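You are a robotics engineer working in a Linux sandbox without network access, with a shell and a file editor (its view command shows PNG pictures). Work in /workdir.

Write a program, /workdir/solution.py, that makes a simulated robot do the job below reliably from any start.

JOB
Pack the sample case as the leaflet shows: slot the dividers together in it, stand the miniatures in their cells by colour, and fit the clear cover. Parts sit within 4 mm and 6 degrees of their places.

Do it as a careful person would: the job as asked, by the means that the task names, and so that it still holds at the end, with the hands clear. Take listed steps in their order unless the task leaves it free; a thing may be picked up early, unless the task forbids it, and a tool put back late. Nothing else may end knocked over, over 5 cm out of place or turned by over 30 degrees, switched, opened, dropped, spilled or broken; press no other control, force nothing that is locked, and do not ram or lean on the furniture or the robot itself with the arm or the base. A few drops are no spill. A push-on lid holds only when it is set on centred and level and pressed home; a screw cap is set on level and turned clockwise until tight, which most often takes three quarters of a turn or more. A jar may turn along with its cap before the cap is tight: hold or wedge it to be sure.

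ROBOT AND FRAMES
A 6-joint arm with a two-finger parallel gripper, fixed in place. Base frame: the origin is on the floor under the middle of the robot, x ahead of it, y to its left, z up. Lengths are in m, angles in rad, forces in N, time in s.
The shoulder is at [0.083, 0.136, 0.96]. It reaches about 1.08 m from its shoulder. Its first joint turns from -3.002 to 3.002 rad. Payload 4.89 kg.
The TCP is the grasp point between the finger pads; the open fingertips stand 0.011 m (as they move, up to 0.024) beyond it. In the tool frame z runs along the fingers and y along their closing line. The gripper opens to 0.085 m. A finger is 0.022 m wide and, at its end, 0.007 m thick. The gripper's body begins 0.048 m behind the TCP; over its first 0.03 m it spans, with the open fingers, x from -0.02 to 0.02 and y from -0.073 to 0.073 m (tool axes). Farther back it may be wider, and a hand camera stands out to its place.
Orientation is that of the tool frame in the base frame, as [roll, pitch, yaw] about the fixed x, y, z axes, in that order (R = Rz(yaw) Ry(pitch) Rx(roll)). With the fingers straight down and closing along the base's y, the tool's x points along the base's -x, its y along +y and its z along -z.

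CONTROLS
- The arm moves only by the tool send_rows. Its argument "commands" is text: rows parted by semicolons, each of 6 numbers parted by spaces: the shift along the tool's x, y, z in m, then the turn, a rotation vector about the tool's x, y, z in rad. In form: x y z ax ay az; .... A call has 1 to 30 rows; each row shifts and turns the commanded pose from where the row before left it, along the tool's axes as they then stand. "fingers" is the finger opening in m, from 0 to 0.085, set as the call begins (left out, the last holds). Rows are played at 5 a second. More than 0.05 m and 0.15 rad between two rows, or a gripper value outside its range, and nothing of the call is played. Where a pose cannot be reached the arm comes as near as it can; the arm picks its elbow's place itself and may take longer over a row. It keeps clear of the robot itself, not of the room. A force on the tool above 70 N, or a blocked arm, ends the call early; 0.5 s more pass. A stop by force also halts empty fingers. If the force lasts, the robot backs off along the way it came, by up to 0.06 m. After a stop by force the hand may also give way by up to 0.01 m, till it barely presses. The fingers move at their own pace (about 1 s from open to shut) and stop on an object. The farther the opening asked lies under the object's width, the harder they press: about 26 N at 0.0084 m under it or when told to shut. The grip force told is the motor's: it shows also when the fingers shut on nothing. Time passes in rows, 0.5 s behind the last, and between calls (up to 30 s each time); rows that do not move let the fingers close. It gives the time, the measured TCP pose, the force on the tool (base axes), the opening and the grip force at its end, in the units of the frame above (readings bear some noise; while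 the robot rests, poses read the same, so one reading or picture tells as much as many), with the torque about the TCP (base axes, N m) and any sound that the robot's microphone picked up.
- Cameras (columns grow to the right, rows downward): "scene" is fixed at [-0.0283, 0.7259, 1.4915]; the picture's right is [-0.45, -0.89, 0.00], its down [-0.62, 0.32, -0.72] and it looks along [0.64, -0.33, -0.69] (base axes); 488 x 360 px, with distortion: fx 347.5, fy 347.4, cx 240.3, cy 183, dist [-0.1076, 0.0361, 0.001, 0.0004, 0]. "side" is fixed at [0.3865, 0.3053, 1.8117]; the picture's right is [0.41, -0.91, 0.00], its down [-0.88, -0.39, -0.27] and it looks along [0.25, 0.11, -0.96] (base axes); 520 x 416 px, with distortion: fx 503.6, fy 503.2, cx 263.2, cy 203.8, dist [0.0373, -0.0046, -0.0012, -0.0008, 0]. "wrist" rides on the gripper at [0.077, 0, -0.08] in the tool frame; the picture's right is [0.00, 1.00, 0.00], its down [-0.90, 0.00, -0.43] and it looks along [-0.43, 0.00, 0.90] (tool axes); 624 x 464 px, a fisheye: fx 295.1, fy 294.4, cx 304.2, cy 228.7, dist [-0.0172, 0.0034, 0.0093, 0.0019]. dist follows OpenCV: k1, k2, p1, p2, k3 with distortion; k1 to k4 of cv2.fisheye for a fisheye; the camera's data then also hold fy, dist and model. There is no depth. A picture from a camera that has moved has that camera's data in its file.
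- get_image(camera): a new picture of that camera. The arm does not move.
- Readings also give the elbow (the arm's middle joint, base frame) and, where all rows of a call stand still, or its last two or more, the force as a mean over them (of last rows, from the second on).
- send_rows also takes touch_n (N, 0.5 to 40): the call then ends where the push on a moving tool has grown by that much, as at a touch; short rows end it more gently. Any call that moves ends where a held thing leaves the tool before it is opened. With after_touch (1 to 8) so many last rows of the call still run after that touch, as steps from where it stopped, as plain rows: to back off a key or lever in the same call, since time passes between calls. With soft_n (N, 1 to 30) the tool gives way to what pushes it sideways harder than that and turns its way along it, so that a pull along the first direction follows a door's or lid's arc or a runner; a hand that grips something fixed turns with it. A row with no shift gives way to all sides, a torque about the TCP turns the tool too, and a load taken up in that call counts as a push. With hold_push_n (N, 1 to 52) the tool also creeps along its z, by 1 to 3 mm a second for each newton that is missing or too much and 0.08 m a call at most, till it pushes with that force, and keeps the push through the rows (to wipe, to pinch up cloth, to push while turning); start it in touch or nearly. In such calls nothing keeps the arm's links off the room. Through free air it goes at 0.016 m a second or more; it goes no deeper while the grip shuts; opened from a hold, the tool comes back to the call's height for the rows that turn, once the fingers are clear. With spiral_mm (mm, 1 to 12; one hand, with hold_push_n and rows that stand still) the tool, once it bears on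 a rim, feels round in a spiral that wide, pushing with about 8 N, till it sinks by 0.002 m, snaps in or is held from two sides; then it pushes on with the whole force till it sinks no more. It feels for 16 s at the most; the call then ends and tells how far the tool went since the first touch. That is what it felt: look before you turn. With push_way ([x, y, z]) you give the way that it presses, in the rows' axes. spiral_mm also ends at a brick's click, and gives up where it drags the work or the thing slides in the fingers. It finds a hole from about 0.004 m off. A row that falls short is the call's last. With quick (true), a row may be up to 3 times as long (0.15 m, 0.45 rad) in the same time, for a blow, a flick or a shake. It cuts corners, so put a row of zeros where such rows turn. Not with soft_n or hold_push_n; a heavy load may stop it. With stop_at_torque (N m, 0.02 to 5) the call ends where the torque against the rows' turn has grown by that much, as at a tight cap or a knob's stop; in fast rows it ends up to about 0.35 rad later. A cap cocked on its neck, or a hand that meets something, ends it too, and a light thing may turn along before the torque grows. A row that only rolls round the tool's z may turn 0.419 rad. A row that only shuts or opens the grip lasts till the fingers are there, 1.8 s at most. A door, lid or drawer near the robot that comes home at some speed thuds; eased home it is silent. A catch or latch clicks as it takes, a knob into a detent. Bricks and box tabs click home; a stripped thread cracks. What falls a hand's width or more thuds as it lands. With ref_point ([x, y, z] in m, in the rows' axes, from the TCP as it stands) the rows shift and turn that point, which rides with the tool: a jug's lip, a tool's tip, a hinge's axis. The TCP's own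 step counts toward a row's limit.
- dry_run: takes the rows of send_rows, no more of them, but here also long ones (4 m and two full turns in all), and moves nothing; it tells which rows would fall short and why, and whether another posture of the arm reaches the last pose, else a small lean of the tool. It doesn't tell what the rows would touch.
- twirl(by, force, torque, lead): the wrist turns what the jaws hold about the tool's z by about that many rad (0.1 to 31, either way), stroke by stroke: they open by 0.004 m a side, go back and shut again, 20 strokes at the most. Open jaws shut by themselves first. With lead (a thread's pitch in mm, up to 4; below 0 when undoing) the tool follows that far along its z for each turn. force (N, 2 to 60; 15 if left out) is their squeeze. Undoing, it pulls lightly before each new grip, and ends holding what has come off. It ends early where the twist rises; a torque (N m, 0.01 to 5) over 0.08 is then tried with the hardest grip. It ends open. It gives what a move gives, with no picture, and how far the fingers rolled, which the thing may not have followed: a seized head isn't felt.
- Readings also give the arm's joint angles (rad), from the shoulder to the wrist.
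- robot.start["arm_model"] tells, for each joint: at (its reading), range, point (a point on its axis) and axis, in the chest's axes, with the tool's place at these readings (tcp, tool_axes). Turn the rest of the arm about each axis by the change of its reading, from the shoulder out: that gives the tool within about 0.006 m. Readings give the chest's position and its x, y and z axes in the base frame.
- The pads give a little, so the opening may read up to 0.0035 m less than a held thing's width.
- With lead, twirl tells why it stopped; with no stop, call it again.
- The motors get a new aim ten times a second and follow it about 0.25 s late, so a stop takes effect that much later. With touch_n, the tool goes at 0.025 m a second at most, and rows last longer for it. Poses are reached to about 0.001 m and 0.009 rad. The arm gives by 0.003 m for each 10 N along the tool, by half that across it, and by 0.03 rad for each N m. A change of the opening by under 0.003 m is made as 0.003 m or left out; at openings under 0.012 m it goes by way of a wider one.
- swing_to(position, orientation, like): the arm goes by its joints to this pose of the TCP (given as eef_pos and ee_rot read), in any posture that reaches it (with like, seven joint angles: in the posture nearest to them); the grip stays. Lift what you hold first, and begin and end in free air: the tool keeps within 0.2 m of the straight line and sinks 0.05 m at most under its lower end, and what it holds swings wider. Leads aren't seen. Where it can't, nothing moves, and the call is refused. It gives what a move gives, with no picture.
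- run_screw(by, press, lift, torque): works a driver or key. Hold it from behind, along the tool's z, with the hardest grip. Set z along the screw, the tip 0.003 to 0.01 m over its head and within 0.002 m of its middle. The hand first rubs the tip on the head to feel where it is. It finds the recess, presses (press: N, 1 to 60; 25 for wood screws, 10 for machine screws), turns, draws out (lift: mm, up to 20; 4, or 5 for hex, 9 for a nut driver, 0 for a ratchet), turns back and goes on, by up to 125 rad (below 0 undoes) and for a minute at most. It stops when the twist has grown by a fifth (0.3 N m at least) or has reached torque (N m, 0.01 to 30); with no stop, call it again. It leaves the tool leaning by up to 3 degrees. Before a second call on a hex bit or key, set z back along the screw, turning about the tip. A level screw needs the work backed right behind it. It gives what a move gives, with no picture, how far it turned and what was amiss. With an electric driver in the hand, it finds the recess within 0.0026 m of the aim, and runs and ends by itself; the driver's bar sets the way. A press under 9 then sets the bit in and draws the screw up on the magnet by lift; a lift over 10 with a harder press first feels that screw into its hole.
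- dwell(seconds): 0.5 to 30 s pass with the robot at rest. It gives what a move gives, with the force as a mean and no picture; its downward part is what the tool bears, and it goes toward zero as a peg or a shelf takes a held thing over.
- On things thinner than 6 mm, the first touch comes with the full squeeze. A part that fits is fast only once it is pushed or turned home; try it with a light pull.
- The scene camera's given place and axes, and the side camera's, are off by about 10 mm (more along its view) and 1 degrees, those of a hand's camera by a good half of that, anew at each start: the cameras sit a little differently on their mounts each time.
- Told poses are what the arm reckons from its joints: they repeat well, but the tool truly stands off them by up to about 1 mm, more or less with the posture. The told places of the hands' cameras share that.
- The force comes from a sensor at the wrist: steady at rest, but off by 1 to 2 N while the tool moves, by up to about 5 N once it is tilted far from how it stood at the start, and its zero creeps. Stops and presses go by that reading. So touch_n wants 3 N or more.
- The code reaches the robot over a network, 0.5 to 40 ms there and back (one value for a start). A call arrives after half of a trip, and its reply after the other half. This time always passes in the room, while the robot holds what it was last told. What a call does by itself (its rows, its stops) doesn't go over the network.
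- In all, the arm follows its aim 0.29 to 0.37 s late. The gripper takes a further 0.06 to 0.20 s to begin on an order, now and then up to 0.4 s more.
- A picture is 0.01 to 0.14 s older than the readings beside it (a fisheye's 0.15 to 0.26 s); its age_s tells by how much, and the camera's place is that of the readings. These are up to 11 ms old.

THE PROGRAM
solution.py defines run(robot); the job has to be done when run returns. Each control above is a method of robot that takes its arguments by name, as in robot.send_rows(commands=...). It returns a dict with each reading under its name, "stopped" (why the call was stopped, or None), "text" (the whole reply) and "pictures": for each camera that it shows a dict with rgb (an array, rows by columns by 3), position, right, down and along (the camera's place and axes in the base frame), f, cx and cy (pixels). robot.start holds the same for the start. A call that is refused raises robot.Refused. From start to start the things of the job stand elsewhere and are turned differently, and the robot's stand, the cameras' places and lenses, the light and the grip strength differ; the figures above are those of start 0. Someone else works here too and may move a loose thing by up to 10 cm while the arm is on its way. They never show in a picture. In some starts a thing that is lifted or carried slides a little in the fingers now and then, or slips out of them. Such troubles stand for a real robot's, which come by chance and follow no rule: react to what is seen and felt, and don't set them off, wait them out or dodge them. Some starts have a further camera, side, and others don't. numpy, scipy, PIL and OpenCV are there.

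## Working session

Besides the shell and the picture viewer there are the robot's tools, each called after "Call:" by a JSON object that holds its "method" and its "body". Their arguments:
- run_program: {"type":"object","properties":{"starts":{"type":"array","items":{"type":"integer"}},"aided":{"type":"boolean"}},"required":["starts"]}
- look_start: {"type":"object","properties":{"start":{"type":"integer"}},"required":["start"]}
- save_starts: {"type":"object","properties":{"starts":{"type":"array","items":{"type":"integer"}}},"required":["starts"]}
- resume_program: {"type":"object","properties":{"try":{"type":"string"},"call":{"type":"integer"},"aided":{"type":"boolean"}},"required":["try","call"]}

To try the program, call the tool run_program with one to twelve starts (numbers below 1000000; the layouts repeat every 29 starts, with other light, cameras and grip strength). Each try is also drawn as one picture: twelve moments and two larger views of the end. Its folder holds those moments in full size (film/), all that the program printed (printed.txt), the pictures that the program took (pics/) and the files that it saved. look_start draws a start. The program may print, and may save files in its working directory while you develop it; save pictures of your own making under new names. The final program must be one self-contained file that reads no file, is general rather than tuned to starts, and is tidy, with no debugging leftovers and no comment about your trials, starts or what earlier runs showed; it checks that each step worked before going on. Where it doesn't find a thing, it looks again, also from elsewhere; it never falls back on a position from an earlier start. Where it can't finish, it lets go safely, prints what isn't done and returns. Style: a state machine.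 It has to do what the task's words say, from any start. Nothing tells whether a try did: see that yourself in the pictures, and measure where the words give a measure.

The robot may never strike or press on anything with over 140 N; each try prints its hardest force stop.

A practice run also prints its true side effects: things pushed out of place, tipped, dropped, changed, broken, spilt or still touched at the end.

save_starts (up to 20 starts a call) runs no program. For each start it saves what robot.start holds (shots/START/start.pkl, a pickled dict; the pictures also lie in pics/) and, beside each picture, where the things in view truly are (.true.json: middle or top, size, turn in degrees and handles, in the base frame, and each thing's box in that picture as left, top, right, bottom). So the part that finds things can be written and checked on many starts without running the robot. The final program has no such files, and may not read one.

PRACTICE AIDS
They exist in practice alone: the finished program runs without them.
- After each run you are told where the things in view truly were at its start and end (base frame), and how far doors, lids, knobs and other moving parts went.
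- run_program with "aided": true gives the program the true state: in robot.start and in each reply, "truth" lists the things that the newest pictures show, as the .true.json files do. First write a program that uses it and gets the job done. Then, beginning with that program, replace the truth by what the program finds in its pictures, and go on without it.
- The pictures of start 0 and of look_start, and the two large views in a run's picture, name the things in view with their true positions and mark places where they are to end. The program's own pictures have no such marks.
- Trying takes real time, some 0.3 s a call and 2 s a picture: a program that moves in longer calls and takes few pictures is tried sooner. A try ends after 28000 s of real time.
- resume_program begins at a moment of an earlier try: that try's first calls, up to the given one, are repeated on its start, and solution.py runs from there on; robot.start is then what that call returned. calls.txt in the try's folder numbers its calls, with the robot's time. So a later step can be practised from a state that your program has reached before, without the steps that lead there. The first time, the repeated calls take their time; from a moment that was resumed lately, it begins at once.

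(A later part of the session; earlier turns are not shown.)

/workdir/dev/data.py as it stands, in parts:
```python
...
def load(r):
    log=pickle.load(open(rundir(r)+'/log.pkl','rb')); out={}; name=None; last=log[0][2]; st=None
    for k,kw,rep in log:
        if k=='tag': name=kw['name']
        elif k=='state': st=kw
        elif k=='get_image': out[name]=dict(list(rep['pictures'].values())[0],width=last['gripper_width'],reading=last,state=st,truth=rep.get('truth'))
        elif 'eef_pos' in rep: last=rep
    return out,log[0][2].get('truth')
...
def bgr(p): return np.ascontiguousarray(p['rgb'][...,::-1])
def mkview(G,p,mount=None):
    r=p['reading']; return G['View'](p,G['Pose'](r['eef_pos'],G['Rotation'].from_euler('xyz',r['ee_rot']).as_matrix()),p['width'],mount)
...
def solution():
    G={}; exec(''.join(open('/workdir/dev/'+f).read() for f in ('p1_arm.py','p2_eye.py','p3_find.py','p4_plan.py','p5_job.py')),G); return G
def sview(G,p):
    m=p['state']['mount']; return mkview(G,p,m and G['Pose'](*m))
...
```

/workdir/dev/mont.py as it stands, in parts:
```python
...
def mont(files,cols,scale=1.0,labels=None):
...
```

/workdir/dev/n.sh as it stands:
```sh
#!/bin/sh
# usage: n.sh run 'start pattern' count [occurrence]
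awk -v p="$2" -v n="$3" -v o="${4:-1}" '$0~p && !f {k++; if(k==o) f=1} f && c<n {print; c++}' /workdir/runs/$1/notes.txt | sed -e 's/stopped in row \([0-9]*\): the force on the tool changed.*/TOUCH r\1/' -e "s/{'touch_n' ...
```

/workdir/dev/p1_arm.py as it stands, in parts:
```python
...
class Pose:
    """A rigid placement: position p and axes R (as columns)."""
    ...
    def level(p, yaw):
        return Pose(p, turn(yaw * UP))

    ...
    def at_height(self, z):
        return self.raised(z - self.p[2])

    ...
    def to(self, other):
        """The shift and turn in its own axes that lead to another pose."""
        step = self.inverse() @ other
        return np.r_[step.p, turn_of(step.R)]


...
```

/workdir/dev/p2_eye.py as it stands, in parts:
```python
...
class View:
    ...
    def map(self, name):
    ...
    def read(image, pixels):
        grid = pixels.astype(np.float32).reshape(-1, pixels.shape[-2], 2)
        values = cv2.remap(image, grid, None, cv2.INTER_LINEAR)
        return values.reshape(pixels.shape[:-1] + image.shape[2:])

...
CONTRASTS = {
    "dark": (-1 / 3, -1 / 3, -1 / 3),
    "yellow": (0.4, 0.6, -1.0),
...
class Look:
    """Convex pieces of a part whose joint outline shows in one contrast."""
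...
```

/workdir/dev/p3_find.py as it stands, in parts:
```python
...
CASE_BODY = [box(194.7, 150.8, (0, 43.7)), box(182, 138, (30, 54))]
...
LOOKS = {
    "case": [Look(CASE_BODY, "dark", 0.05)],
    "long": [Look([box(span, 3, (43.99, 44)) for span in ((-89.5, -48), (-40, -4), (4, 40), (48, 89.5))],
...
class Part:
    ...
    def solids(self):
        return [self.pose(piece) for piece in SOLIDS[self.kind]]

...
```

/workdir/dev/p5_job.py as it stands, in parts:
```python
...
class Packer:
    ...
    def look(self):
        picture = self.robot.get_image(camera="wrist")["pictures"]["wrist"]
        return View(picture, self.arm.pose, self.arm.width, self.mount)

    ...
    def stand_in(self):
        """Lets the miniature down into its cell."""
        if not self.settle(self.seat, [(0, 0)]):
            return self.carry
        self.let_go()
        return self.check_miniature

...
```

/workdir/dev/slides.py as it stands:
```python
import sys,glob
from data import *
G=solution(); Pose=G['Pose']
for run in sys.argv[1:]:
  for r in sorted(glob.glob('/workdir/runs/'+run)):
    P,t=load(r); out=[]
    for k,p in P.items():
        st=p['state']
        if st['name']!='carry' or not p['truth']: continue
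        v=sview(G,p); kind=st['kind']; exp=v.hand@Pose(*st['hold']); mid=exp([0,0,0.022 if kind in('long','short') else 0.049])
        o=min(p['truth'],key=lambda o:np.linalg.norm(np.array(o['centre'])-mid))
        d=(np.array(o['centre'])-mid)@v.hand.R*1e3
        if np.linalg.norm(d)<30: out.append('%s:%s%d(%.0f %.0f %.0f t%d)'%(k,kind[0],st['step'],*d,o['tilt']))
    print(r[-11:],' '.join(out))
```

```bash
cd /workdir/dev; cat > ov.py <<'E'
from data import *
G=solution(); Pose=G['Pose']
def overlay(p,parts,scale=1.5,crop=None,v=None):
    v=v or sview(G,p); im=cv2.resize(bgr(p),None,fx=scale,fy=scale,interpolation=cv2.INTER_CUBIC)
    for pose,pieces in parts:
        _,px,n=G['outline'](v,pose,pieces,spacing=5)
        for q in px: cv2.circle(im,(int((q[0]+.5)*scale),int((q[1]+.5)*scale)),1,(0,255,0),-1)
    if crop: im=np.ascontiguousarray(im[int(crop[1]*scale):int(crop[3]*scale),int(crop[0]*scale):int(crop[2]*scale)])
    return im
def pics(run,state,step=None):
    P,_=load(run); return [dict(p,k=k) for k,p in P.items() if p['state']['name']==state and (step is None or p['state']['step']==step)]
def truecase(p):
    o=[o for o in p['truth'] if o['name']=='sample case'][0]; return Pose.level([*o['centre'][:2],0.74],o['yaw']*np.pi/180)
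def save(ims,cols,scale=1): cv2.imwrite('/workdir/tmp/a.png',mont(ims,cols,scale))
E
python3 -c "
from ov import *
ims=[]
for run,st,step,i in (('011_start11','carry',0,0),('011_start0','carry',3,0),('011_start8','calibrate',None,1),('011_start7','carry',1,1)):
    p=pics(run,st,step)[i]; s=p['state']
    ims.append(overlay(p,[(Pose(*s['case']),G['CASE_BODY'])] if s['case'] else [],1.4,(40,0,580,400)))
save(ims,2)"; python3 slides.py 011_start7 011_start11 | cut -c1-400
```

```text
/011_start7 12:l0(1 0 0 t0) 14:l1(-4 -0 5 t1) 15:l1(3 -0 9 t1) 16:l1(2 -0 9 t1) 17:l1(-0 -0 14 t2)
011_start11 12:l0(1 2 1 t0) 13:l0(-0 3 1 t12) 14:l0(8 4 -0 t12) 15:l0(7 4 -0 t17) 16:l0(14 4 -2 t17) 22:l0(-4 1 7 t8) 23:l0(3 1 10 t8) 24:l0(3 1 10 t8) 25:l0(3 2 10 t7) 32:l0(0 1 -7 t6) 33:l0(2 2 -6 t6) 34:l0(3 1 -6 t6)
```

View /workdir/tmp/a.png

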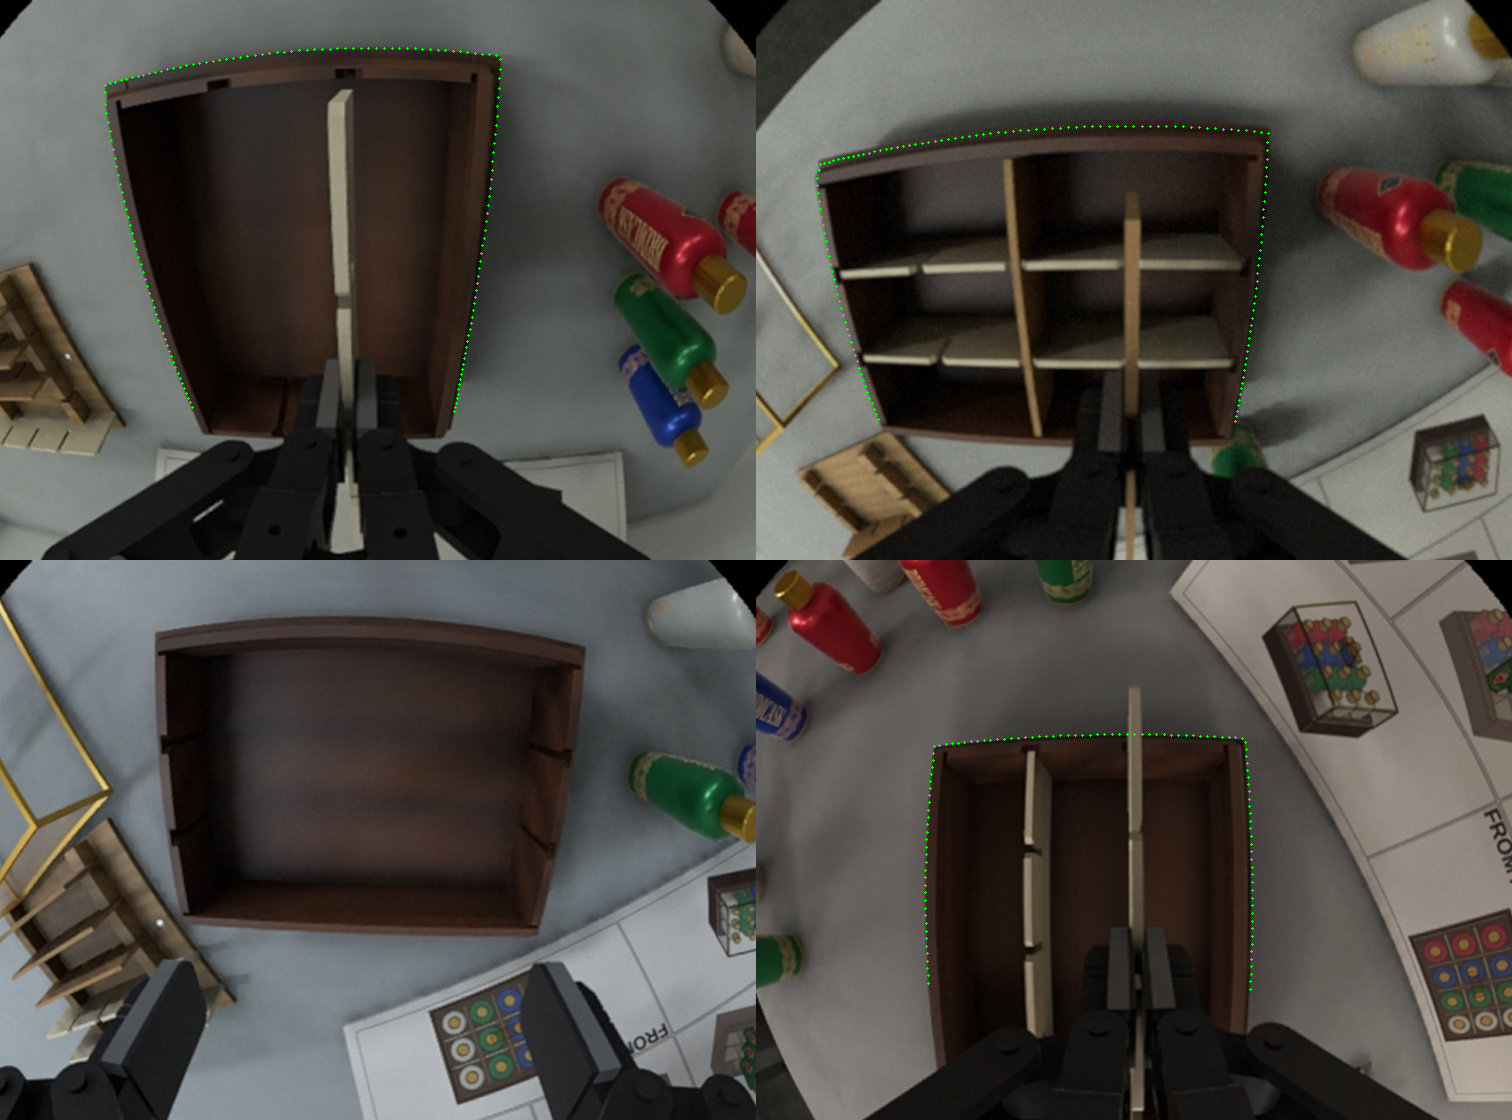

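```bash
cd /workdir/dev; cat >> ov.py <<'E'
def edges(p,v,pose,look,scale=2,reach=4,crop=None,gain=1.6):
    im=cv2.resize(np.clip((bgr(p)/255.)**0.7*255*1.0,0,255).astype(np.uint8),None,fx=scale,fy=scale,interpolation=cv2.INTER_CUBIC)
    _,px,n=G['outline'](v,pose,look.pieces,spacing=4)
    off,found=G['find_edges'](v,look.contrast,px,n,reach,look.least)
    for q,m,o,f in zip(px,n,off,found):
        c=(0,0,255) if not f else (0,255,0) if abs(o)<1 else (0,255,255); a=q+(o*m if f else 0)
        cv2.circle(im,(int((a[0]+.5)*scale),int((a[1]+.5)*scale)),1,c,-1)
    if crop is None:
        lo=np.maximum(px.min(0)-15,0).astype(int); hi=(px.max(0)+15).astype(int); crop=(*lo,*hi)
    return np.ascontiguousarray(im[int(crop[1]*scale):int(crop[3]*scale),int(crop[0]*scale):int(crop[2]*scale)])
E
python3 -c "
from ov import *
ims=[]
p=pics('011_start0','carry',3)[0]; ims.append(edges(p,sview(G,p),Pose(*p['state']['case']),G['LOOKS']['case'][0],2.2))
P,_=load('011_start8'); s=P['9']['state']; m=Pose(*s['mount']); print(G['camera_on_hand']().to(m)*1e3, s['case'][0])
for k,sc in (('5',2.2),('2',4.5),('1',4)): ims.append(edges(P[k],mkview(G,P[k],m),Pose(*s['case']),G['LOOKS']['case'][0],sc))
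save(ims,2)"
```

```text
[  3.88   5.78   9.47  10.46 -12.5   10.21] [0.72 0.36 0.74]
```

View /workdir/tmp/a.png

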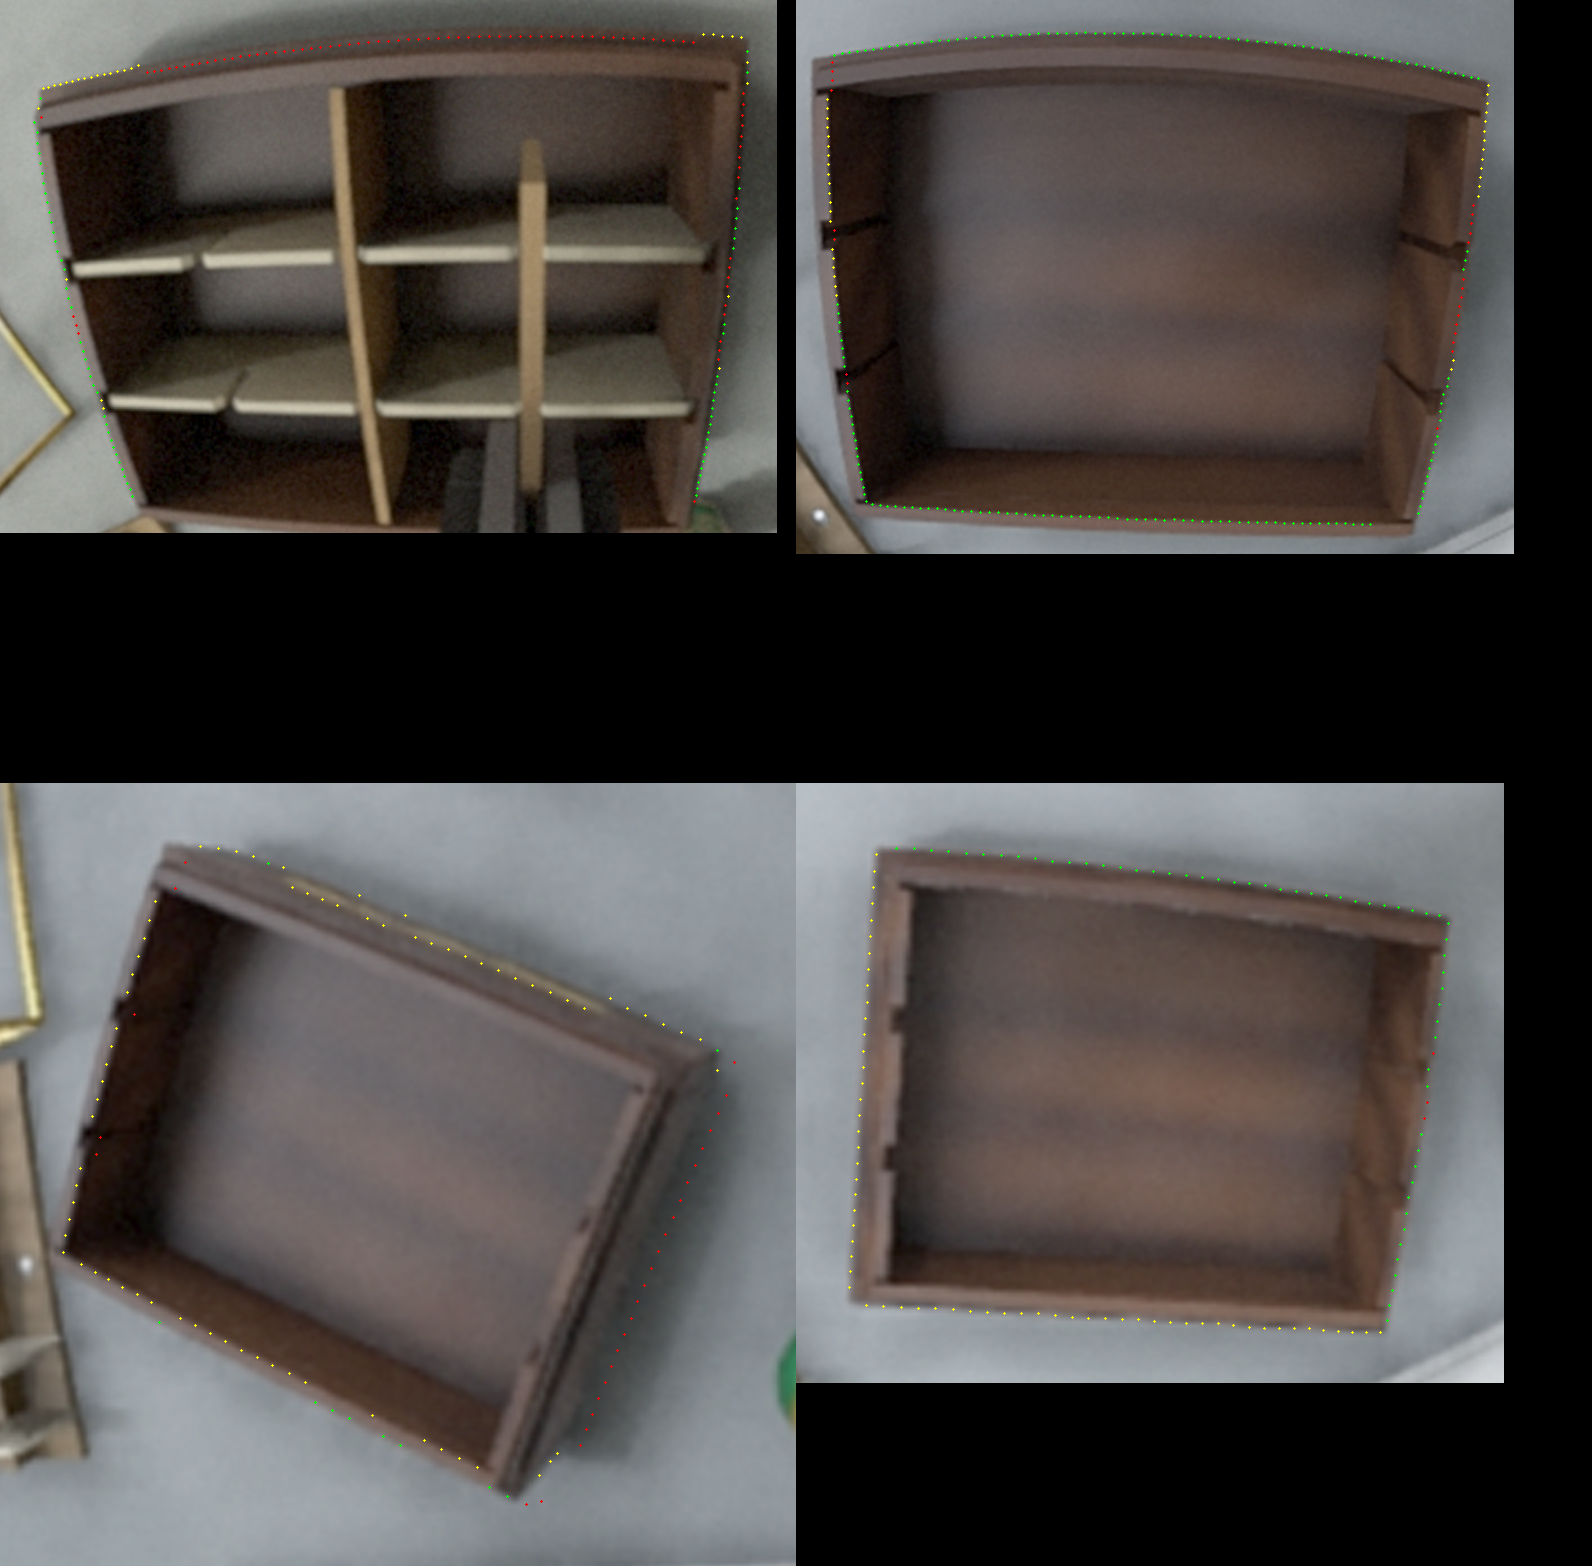

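```bash
cd /workdir/dev; cat > t11.py <<'E'
import sys,glob,time
from ov import *
from multiprocessing import Pool
runs=sorted(glob.glob('/workdir/runs/01[01]*'))
def one(r):
    P,t=load(r); K=list(P.values()); ov=K[:3]; cal=[p for p in K[3:8]]
    mid=np.array([*truecase(dict(truth=t)).p[:2],0.74]); out=[]
    guess=G['guess_cases']([mkview(G,p) for p in ov],mid,0.3)[0]
    for setup in sys.argv[1:]:
        exec(setup,G)
        f=G['fit']([mkview(G,p) for p in cal],guess,G['LOOKS']['case'],(1,1,0.002,0,0,1),(24,14,8,4,2,2),mount=G['camera_on_hand']())
        T=truecase(dict(truth=t)); e=(f.pose.p-T.p)*1e3
        sup=[];err=[]
        for p in K[8:]:
            st=p['state']
            if st['name']=='carry' and st['step']<12 and any(o['name']=='sample case' for o in p['truth']):
                v=mkview(G,p,f.mount); T=truecase(p)
                if abs([o for o in p['truth'] if o['name']=='sample case'][0]['centre'][2]-.767)>.002: continue
                hid=G['Part'](st['kind'],v.hand@Pose(*st['hold'])).solids()+[G['Part'](G['STEPS'][s][0],Pose(*st['case'])@G['STEPS'][s][1]).solids()[0] for s in st['done'] if s>4]
                g=G['fit']([v],Pose(*st['case']).at_height(f.pose.p[2]),G['LOOKS']['case'],(0.01,0.01,0,0,0,0.05),(8,4,2,2),hid)
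                sup.append(g.support); err.append((g.pose.p-T.p)[:2]*1e3-e[:2])
        g=G['fit']([mkview(G,p,f.mount) for p in ov],f.pose,G['LOOKS']['case'],(0.01,0.01,0,0,0,0.05),(8,4,2,2))
        out.append('%.2f (%4.1f %4.1f %4.1f) ov%.2f min%.2f e%.1f'%(f.support,*e,g.support,min(sup+[1]),max([np.hypot(*x) for x in err]+[0])))
    return r[-11:]+' '+' | '.join(out)
with Pool(8) as p: print('\n'.join(p.map(one,runs)))
E
nproc; time python3 t11.py "0" "CONTRASTS['dark']=(-1/3+2,-1/3-2,-1/3)" "CONTRASTS['dark']=(-1/3+4,-1/3-3,-1/3-1)"
```

```text
2
010_start15 0.96 ( 0.7 -0.3  0.8) ov0.85 min0.90 e1.0 | 1.00 ( 0.7 -0.3  0.7) ov0.89 min0.97 e1.0 | 1.00 ( 0.7 -0.3  0.7) ov0.97 min0.86 e1.0
/010_start2 0.91 ( 0.9  0.3  0.6) ov0.75 min0.70 e0.9 | 0.98 ( 0.9  0.3  0.6) ov0.86 min0.74 e0.9 | 0.99 ( 0.9  0.2  0.6) ov0.89 min0.67 e1.0
010_start22 0.96 (-0.0 -1.0  0.4) ov0.81 min0.77 e1.6 | 1.00 (-0.0 -1.0  0.4) ov0.88 min0.85 e1.1 | 1.00 (-0.0 -1.1  0.4) ov0.94 min0.73 e1.3
/010_start6 0.92 (-0.7  0.3  0.9) ov0.49 min0.77 e1.8 | 0.99 (-0.8  0.2  0.9) ov0.72 min0.84 e1.5 | 1.00 (-0.8  0.2  0.9) ov0.67 min0.78 e1.6
/011_start0 0.81 (-0.2  0.1  0.9) ov0.67 min0.55 e0.8 | 0.95 (-0.2  0.1  0.9) ov0.85 min0.89 e0.8 | 0.98 (-0.2  0.0  0.8) ov0.80 min0.83 e1.2
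/011_start1 0.96 (-0.4  0.0 -0.4) ov0.84 min0.77 e2.1 | 0.99 (-0.4  0.0 -0.4) ov0.93 min0.76 e1.8 | 0.98 (-0.4 -0.0 -0.3) ov0.97 min0.75 e1.5
011_start10 0.97 (-0.2  0.4  0.3) ov0.84 min0.69 e3.8 | 0.99 (-0.2  0.4  0.3) ov0.79 min0.70 e3.8 | 1.00 (-0.1  0.4  0.4) ov0.76 min0.70 e3.7
011_start11 0.95 ( 0.5 -1.0  0.8) ov0.95 min0.85 e1.6 | 1.00 ( 0.5 -1.0  0.7) ov0.98 min0.69 e3.1 | 1.00 ( 0.5 -1.1  0.7) ov1.00 min0.68 e3.3
/011_start3 0.98 (-0.4  0.2  0.2) ov0.85 min0.75 e6.4 | 0.98 (-0.4  0.2  0.2) ov0.86 min0.74 e6.4 | 0.98 (-0.4  0.2  0.2) ov0.85 min0.75 e6.4
/011_start4 1.00 ( 0.3 -0.7 -0.4) ov0.74 min0.86 e1.4 | 1.00 ( 0.3 -0.6 -0.5) ov0.78 min0.86 e1.5 | 1.00 ( 0.3 -0.7 -0.4) ov0.74 min0.86 e1.4
/011_start5 1.00 (-1.2 -0.4  0.1) ov0.84 min0.77 e1.5 | 1.00 (-1.1 -0.3  0.0) ov0.83 min0.79 e1.4 | 1.00 (-1.2 -0.4  0.1) ov0.84 min0.77 e1.5
/011_start7 0.98 ( 0.4 -0.5  0.4) ov0.99 min1.00 e0.8 | 0.97 ( 0.4 -0.5  0.4) ov0.99 min1.00 e0.8 | 0.98 ( 0.4 -0.5  0.4) ov0.99 min1.00 e0.8
/011_start8 0.98 (-0.5 -1.0  0.0) ov0.84 min1.00 e0.0 | 0.96 (-0.4 -1.1  0.0) ov0.87 min1.00 e0.0 | 0.98 (-0.5 -1.0  0.0) ov0.84 min1.00 e0.0
/011_start9 0.99 (-0.2  0.2 -0.1) ov0.99 min0.77 e2.9 | 0.99 (-0.2  0.2 -0.1) ov0.98 min0.82 e3.3 | 0.99 (-0.2  0.2 -0.1) ov0.99 min0.77 e2.9
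real	0m25.970s
user	0m47.957s
sys	0m2.194s
```

```bash
cd /workdir/dev; python3 - <<'E'
s=open('p2_eye.py').read()
s=s.replace('''    "dark": (-1 / 3, -1 / 3, -1 / 3),''','''    "brown": (2.7, -2.85, -0.85),''')
open('p2_eye.py','w').write(s)
s=open('p3_find.py').read()
s=s.replace('''Look(CASE_BODY, "dark", 0.05)''','''Look(CASE_BODY, "brown", 0.05)''')
open('p3_find.py','w').write(s)
E
cat > t12.py <<'E'
from ov import *
ims=[]
for r in ('011_start3','011_start10','011_start9','011_start1'):
    P,t=load(r); out=[]; n=0
    for k,p in P.items():
        st=p['state']
        if st['name'] in('carry','check_miniature') and any(o['name']=='sample case' for o in p['truth']):
            v=sview(G,p); T=truecase(p)
            hid=(G['Part'](st['kind'],v.hand@Pose(*st['hold'])).solids() if st['hold'] else [])+[G['Part'](G['STEPS'][s][0],Pose(*st['case'])@G['STEPS'][s][1]).solids()[0] for s in st['done'] if s>4]
            g=G['fit']([v],Pose(*st['case']),G['LOOKS']['case'],(0.01,0.01,0,0,0,0.05),(8,4,2,2),hid)
            e=(g.pose.p-T.p)@g.pose.R*1e3
            if np.hypot(*e[:2])>2.2:
                out.append('%s %s%d(%.1f %.1f s%.2f sp%.2f)'%(k,st['name'][:2],st['step'],*e[:2],g.support,g.spread[:2].max()*1e3)); n+=1
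                if n==1: ims.append(edges(p,v,g.pose,G['LOOKS']['case'][0],1.5,crop=(60,0,560,350)))
    print(r,*out)
save(ims,2)
E
python3 t12.py
```

```text
011_start3 26 ca6(6.0 -0.3 s0.94 sp0.21) 27 ch6(7.6 0.2 s0.85 sp0.17)
011_start10 27 ca5(3.4 0.5 s0.82 sp0.22) 28 ch5(4.5 0.3 s0.86 sp0.17) 30 ca6(2.9 0.6 s0.75 sp0.21) 31 ch6(4.4 0.2 s0.82 sp0.15) 33 ca7(3.3 0.5 s0.71 sp0.19) 34 ch7(4.6 0.7 s0.71 sp0.14) 55 ca5(3.4 -0.0 s0.76 sp0.22) 56 ch5(4.2 0.4 s0.82 sp0.17) 58 ca6(3.4 0.4 s0.71 sp0.20) 59 ch6(4.8 0.2 s0.79 sp0.15) 61 ca7(3.4 0.6 s0.71 sp0.19) 62 ch7(4.7 0.7 s0.68 sp0.15)
011_start9 23 ca5(2.8 -1.5 s0.84 sp0.24) 24 ch5(2.3 -0.7 s0.95 sp0.17) 27 ch6(2.2 -0.3 s0.91 sp0.15)
011_start1
```

View /workdir/tmp/a.png

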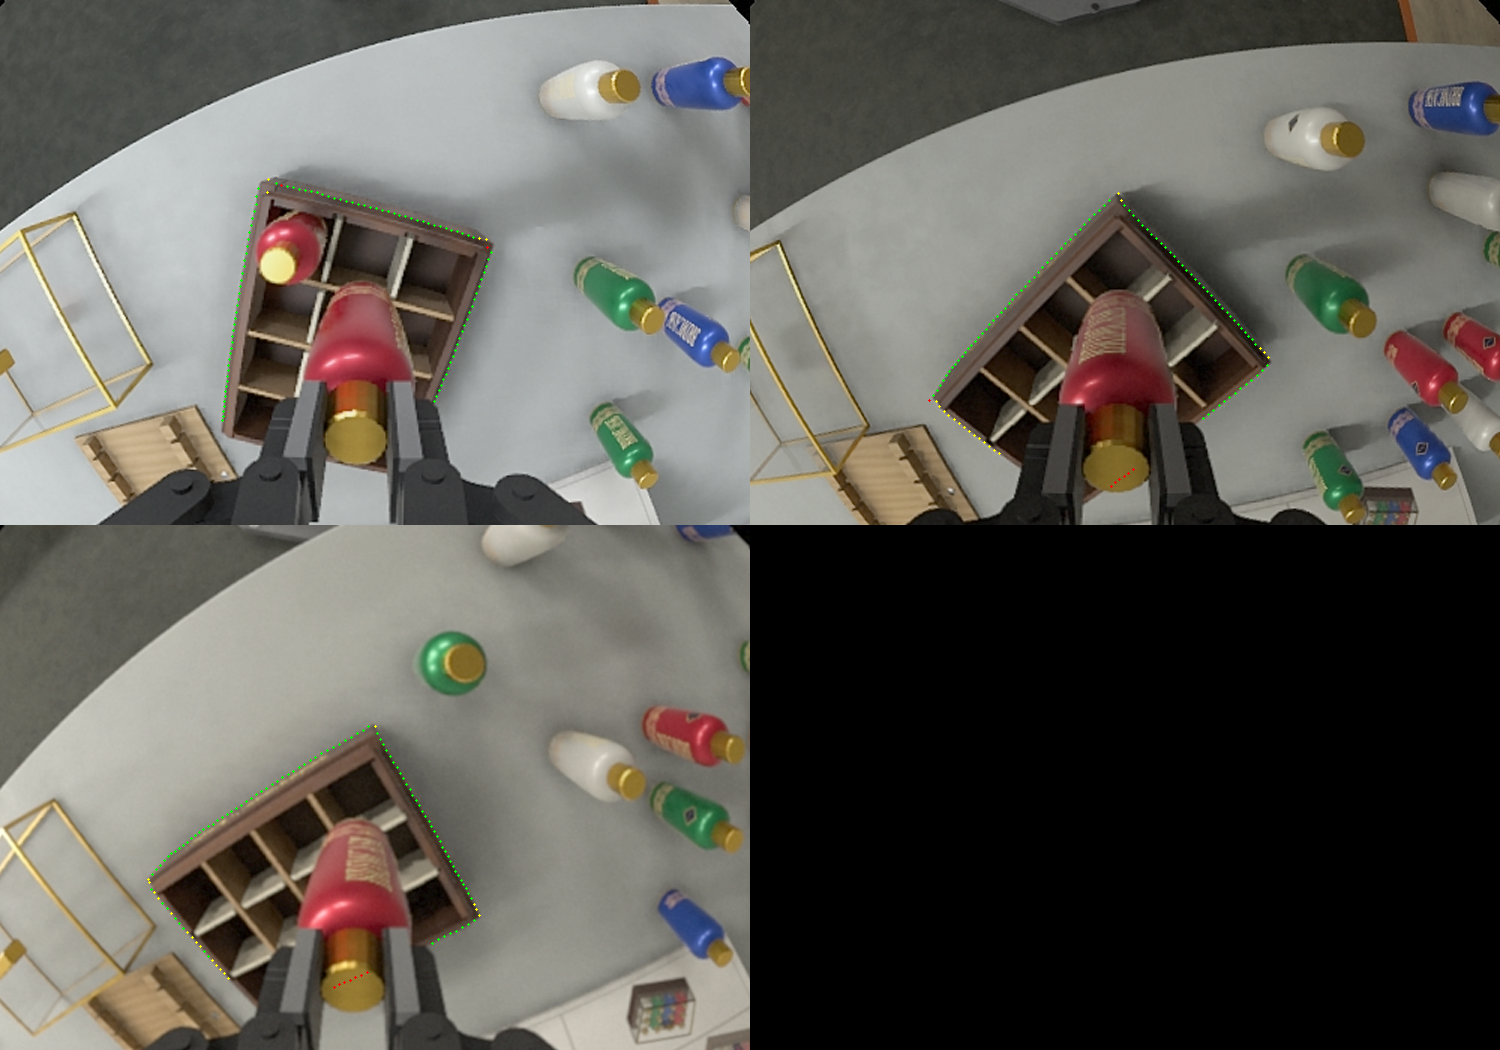

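```bash
cd /workdir; grep "STATE approach\|minis\|STATE surv" runs/011_start5/notes.txt | tail -32 | cut -c1-130 | grep -v "minis \[\] 0"; echo; dev/n.sh 011_start3 "STATE approach 11" 26 | grep -v "PIC\|minis \[\]" | cut -c1-120; dev/n.sh 011_start10 "STATE approach 4" 22 | grep  "fit\|STATE\|#" | cut -c1-120; cd dev; python3 slides.py 011_start3 | cut -c1-700
```

```text
STATE approach 13 green
    minis [('g', (-0.5, -0.1))] 1
    minis [('g', (-1.7, -3.6))] 1
    minis [('g', (0.8, 0.9))] 1
STATE approach 14 white
    minis [('w', (0.4, 12.2))] 1
    minis [('w', (-1.7, 8.1))] 1
STATE approach 14 white
    minis [('w', (-0.2, 0.0))] 1
    minis [('w', (-2.2, -3.4))] 1
    minis [('w', (0.4, 1.1))] 1
STATE approach 15 white
    minis [('w', (-2.5, 13.8))] 1
    minis [('w', (-4.4, 9.5))] 1
STATE approach 15 white
    minis [('w', (-0.9, -0.0))] 1
    minis [('w', (-2.8, -4.7))] 1
    minis [('w', (-0.8, -0.7))] 1
STATE survey 16 white
    minis [('w', (0.3, -28.5)), ('g', (-31.3, -57.1)), ('g', (-61.3, -22.2))] 11
    minis [('w', (-0.6, -28.8)), ('g', (-31.7, -56.6)), ('g', (-61.5, -23.6))] 11
    minis [('b', (-15.4, -15.0)), ('g', (17.4, 14.2)), ('b', (-44.0, 18.9))] 11
    minis [('b', (-14.6, -14.3)), ('g', (20.7, 16.0)), ('b', (13.3, -48.6))] 11
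    minis [('b', (-15.4, -15.0)), ('g', (17.4, 14.2)), ('b', (-44.0, 18.9))] 11
STATE survey 16 white
    minis [('w', (0.8, -28.6)), ('w', (27.8, -58.5)), ('g', (-33.4, -56.0))] 6
    minis [('w', (-1.7, -28.8)), ('g', (-32.7, -57.1)), ('w', (29.7, -59.3))] 9
    minis [('b', (-15.6, -14.9)), ('g', (17.5, 14.2)), ('b', (-43.9, 19.1))] 11
    minis [('b', (-14.7, -14.1)), ('g', (20.6, 15.8)), ('b', (13.1, -48.6))] 11
    minis [('b', (-15.6, -14.9)), ('g', (17.5, 14.2)), ('b', (-43.9, 19.1))] 11
STATE survey 16 white
STATE survey 16 white

STATE approach 11 green
 #278 t490 9 {'fingers': 0.031} [535.5 525.2 895.5] F [ 0.64 0.47 -0.12] w30.8 
 minis [('g', (6.0, -3.1)), ('r', (57.2, -121.6))] 2
 minis [('g', (2.6, -6.3)), ('r', (51.6, -117.5))] 2
STATE take 11 green
 #280 t491 2 [542. 522.2 880.5] F [0.4 0.7 0.4] w30.8 
 #281 t494 8 t5.0 [541.7 522.4 844.7] F [0.4 0.8 0.7] w30.8 
 #282 t495 1 {'fingers': 0.0} [541.7 522.4 844.7] F [0.56 0.44 0.63] w18.8 
 #283 t496 3 [541.4 522.3 865. ] F [ 0.6 0.4 -0.7] w18.8 
STATE carry 11 green
 #284 t499 13 [702.9 332.1 963.7] F [ 0.56 0.26 -0.71] w18.8 
 fit case 0.98 131 [0.3 0.1 0. 0. 0. 1.5] sp [0.15 0.14]
STATE stand_in 11 green
 #286 t500 1 [703.2 333.1 963.4] F [ 0.2 0.8 -0.8] w18.8 
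 #287 t505 22 t6.0 [703.6 332.9 855.7] F [ 0.8 0.2 -0.1] w18.8 
 #288 t507 5 t6.0 [703.7 332.9 853. ] F [0.8 0.3 0.7] w18.8 TOUCH r5
 ease_down -> 0.3 mm
 #289 t508 1 {'fingers': 0.031} [703.7 332.9 852.9] F [0.56 0.53 0.3 ] w30.8 
 #290 t510 5 [703.8 333. 902.6] F [ 0.24 0.41 -0.22] w30.8 
STATE check_miniature 11 green
 fit case 0.99 162 [ 0.2 -0. 0. 0. 0. -2.7] sp [0.11 0.11]
 minis [('g', (0.8, 0.3))] 1
STATE choose 11 green
STATE approach 4 short
 #107 t189 14 {'fingers': 0.016} [812.6 318.1 840.3] F [0.78 0.1 0.91] w15.9 
 fit short 0.78 41 [ 0. 0.2 0. 0. 0. -37.6] sp [9.99 0.44]
STATE choose 4 short
STATE approach 4 short
 #109 t191 9 {'fingers': 0.016} [846.6 284.5 840.6] F [0.91 0.77 0.43] w15.9 
 fit short 0.85 133 [ 0. -0.2 0. 0. 0. -6.9] sp [0.31 0.06]
STATE choose 4 short
STATE approach 4 short
 #111 t194 9 {'fingers': 0.016} [813.1 317.5 840.6] F [0.54 0.08 0.54] w15.9 
 fit short 0.75 40 [ 0. 0.1 0. 0. 0. -33.4] sp [9.99 0.41]
STATE choose 4 short
STATE approach 4 short
/011_start3 12:l0(2 -0 -0 t0) 14:l1(-0 -0 -0 t0) 16:s2(-0 -0 0 t0) 18:s3(1 0 -0 t0) 20:s4(-3 0 -1 t0) 22:r5(-0 -0 0 t1) 25:r6(-1 0 1 t0) 26:r6(-0 0 0 t0) 30:r6(-0 -0 1 t0) 36:r6(-0 -0 0 t0) 39:r7(-0 0 -0 t0) 45:r7(0 -0 0 t0) 48:b8(-0 -0 1 t0) 51:b9(-0 -0 1 t0) 54:b10(-0 1 -0 t1) 57:g11(-0 -1 0 t0) 60:g12(-1 1 1 t1) 67:g11(-1 -1 1 t1) 68:g11(-1 -1 0 t0) 74:g11(0 -0 0 t1) 75:g11(0 -0 -0 t0) 76:g11(-0 0 0 t1) 83:g11(-1 0 1 t0) 84:g11(-1 0 0 t0) 85:g11(-1 -0 -0 t0)
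```

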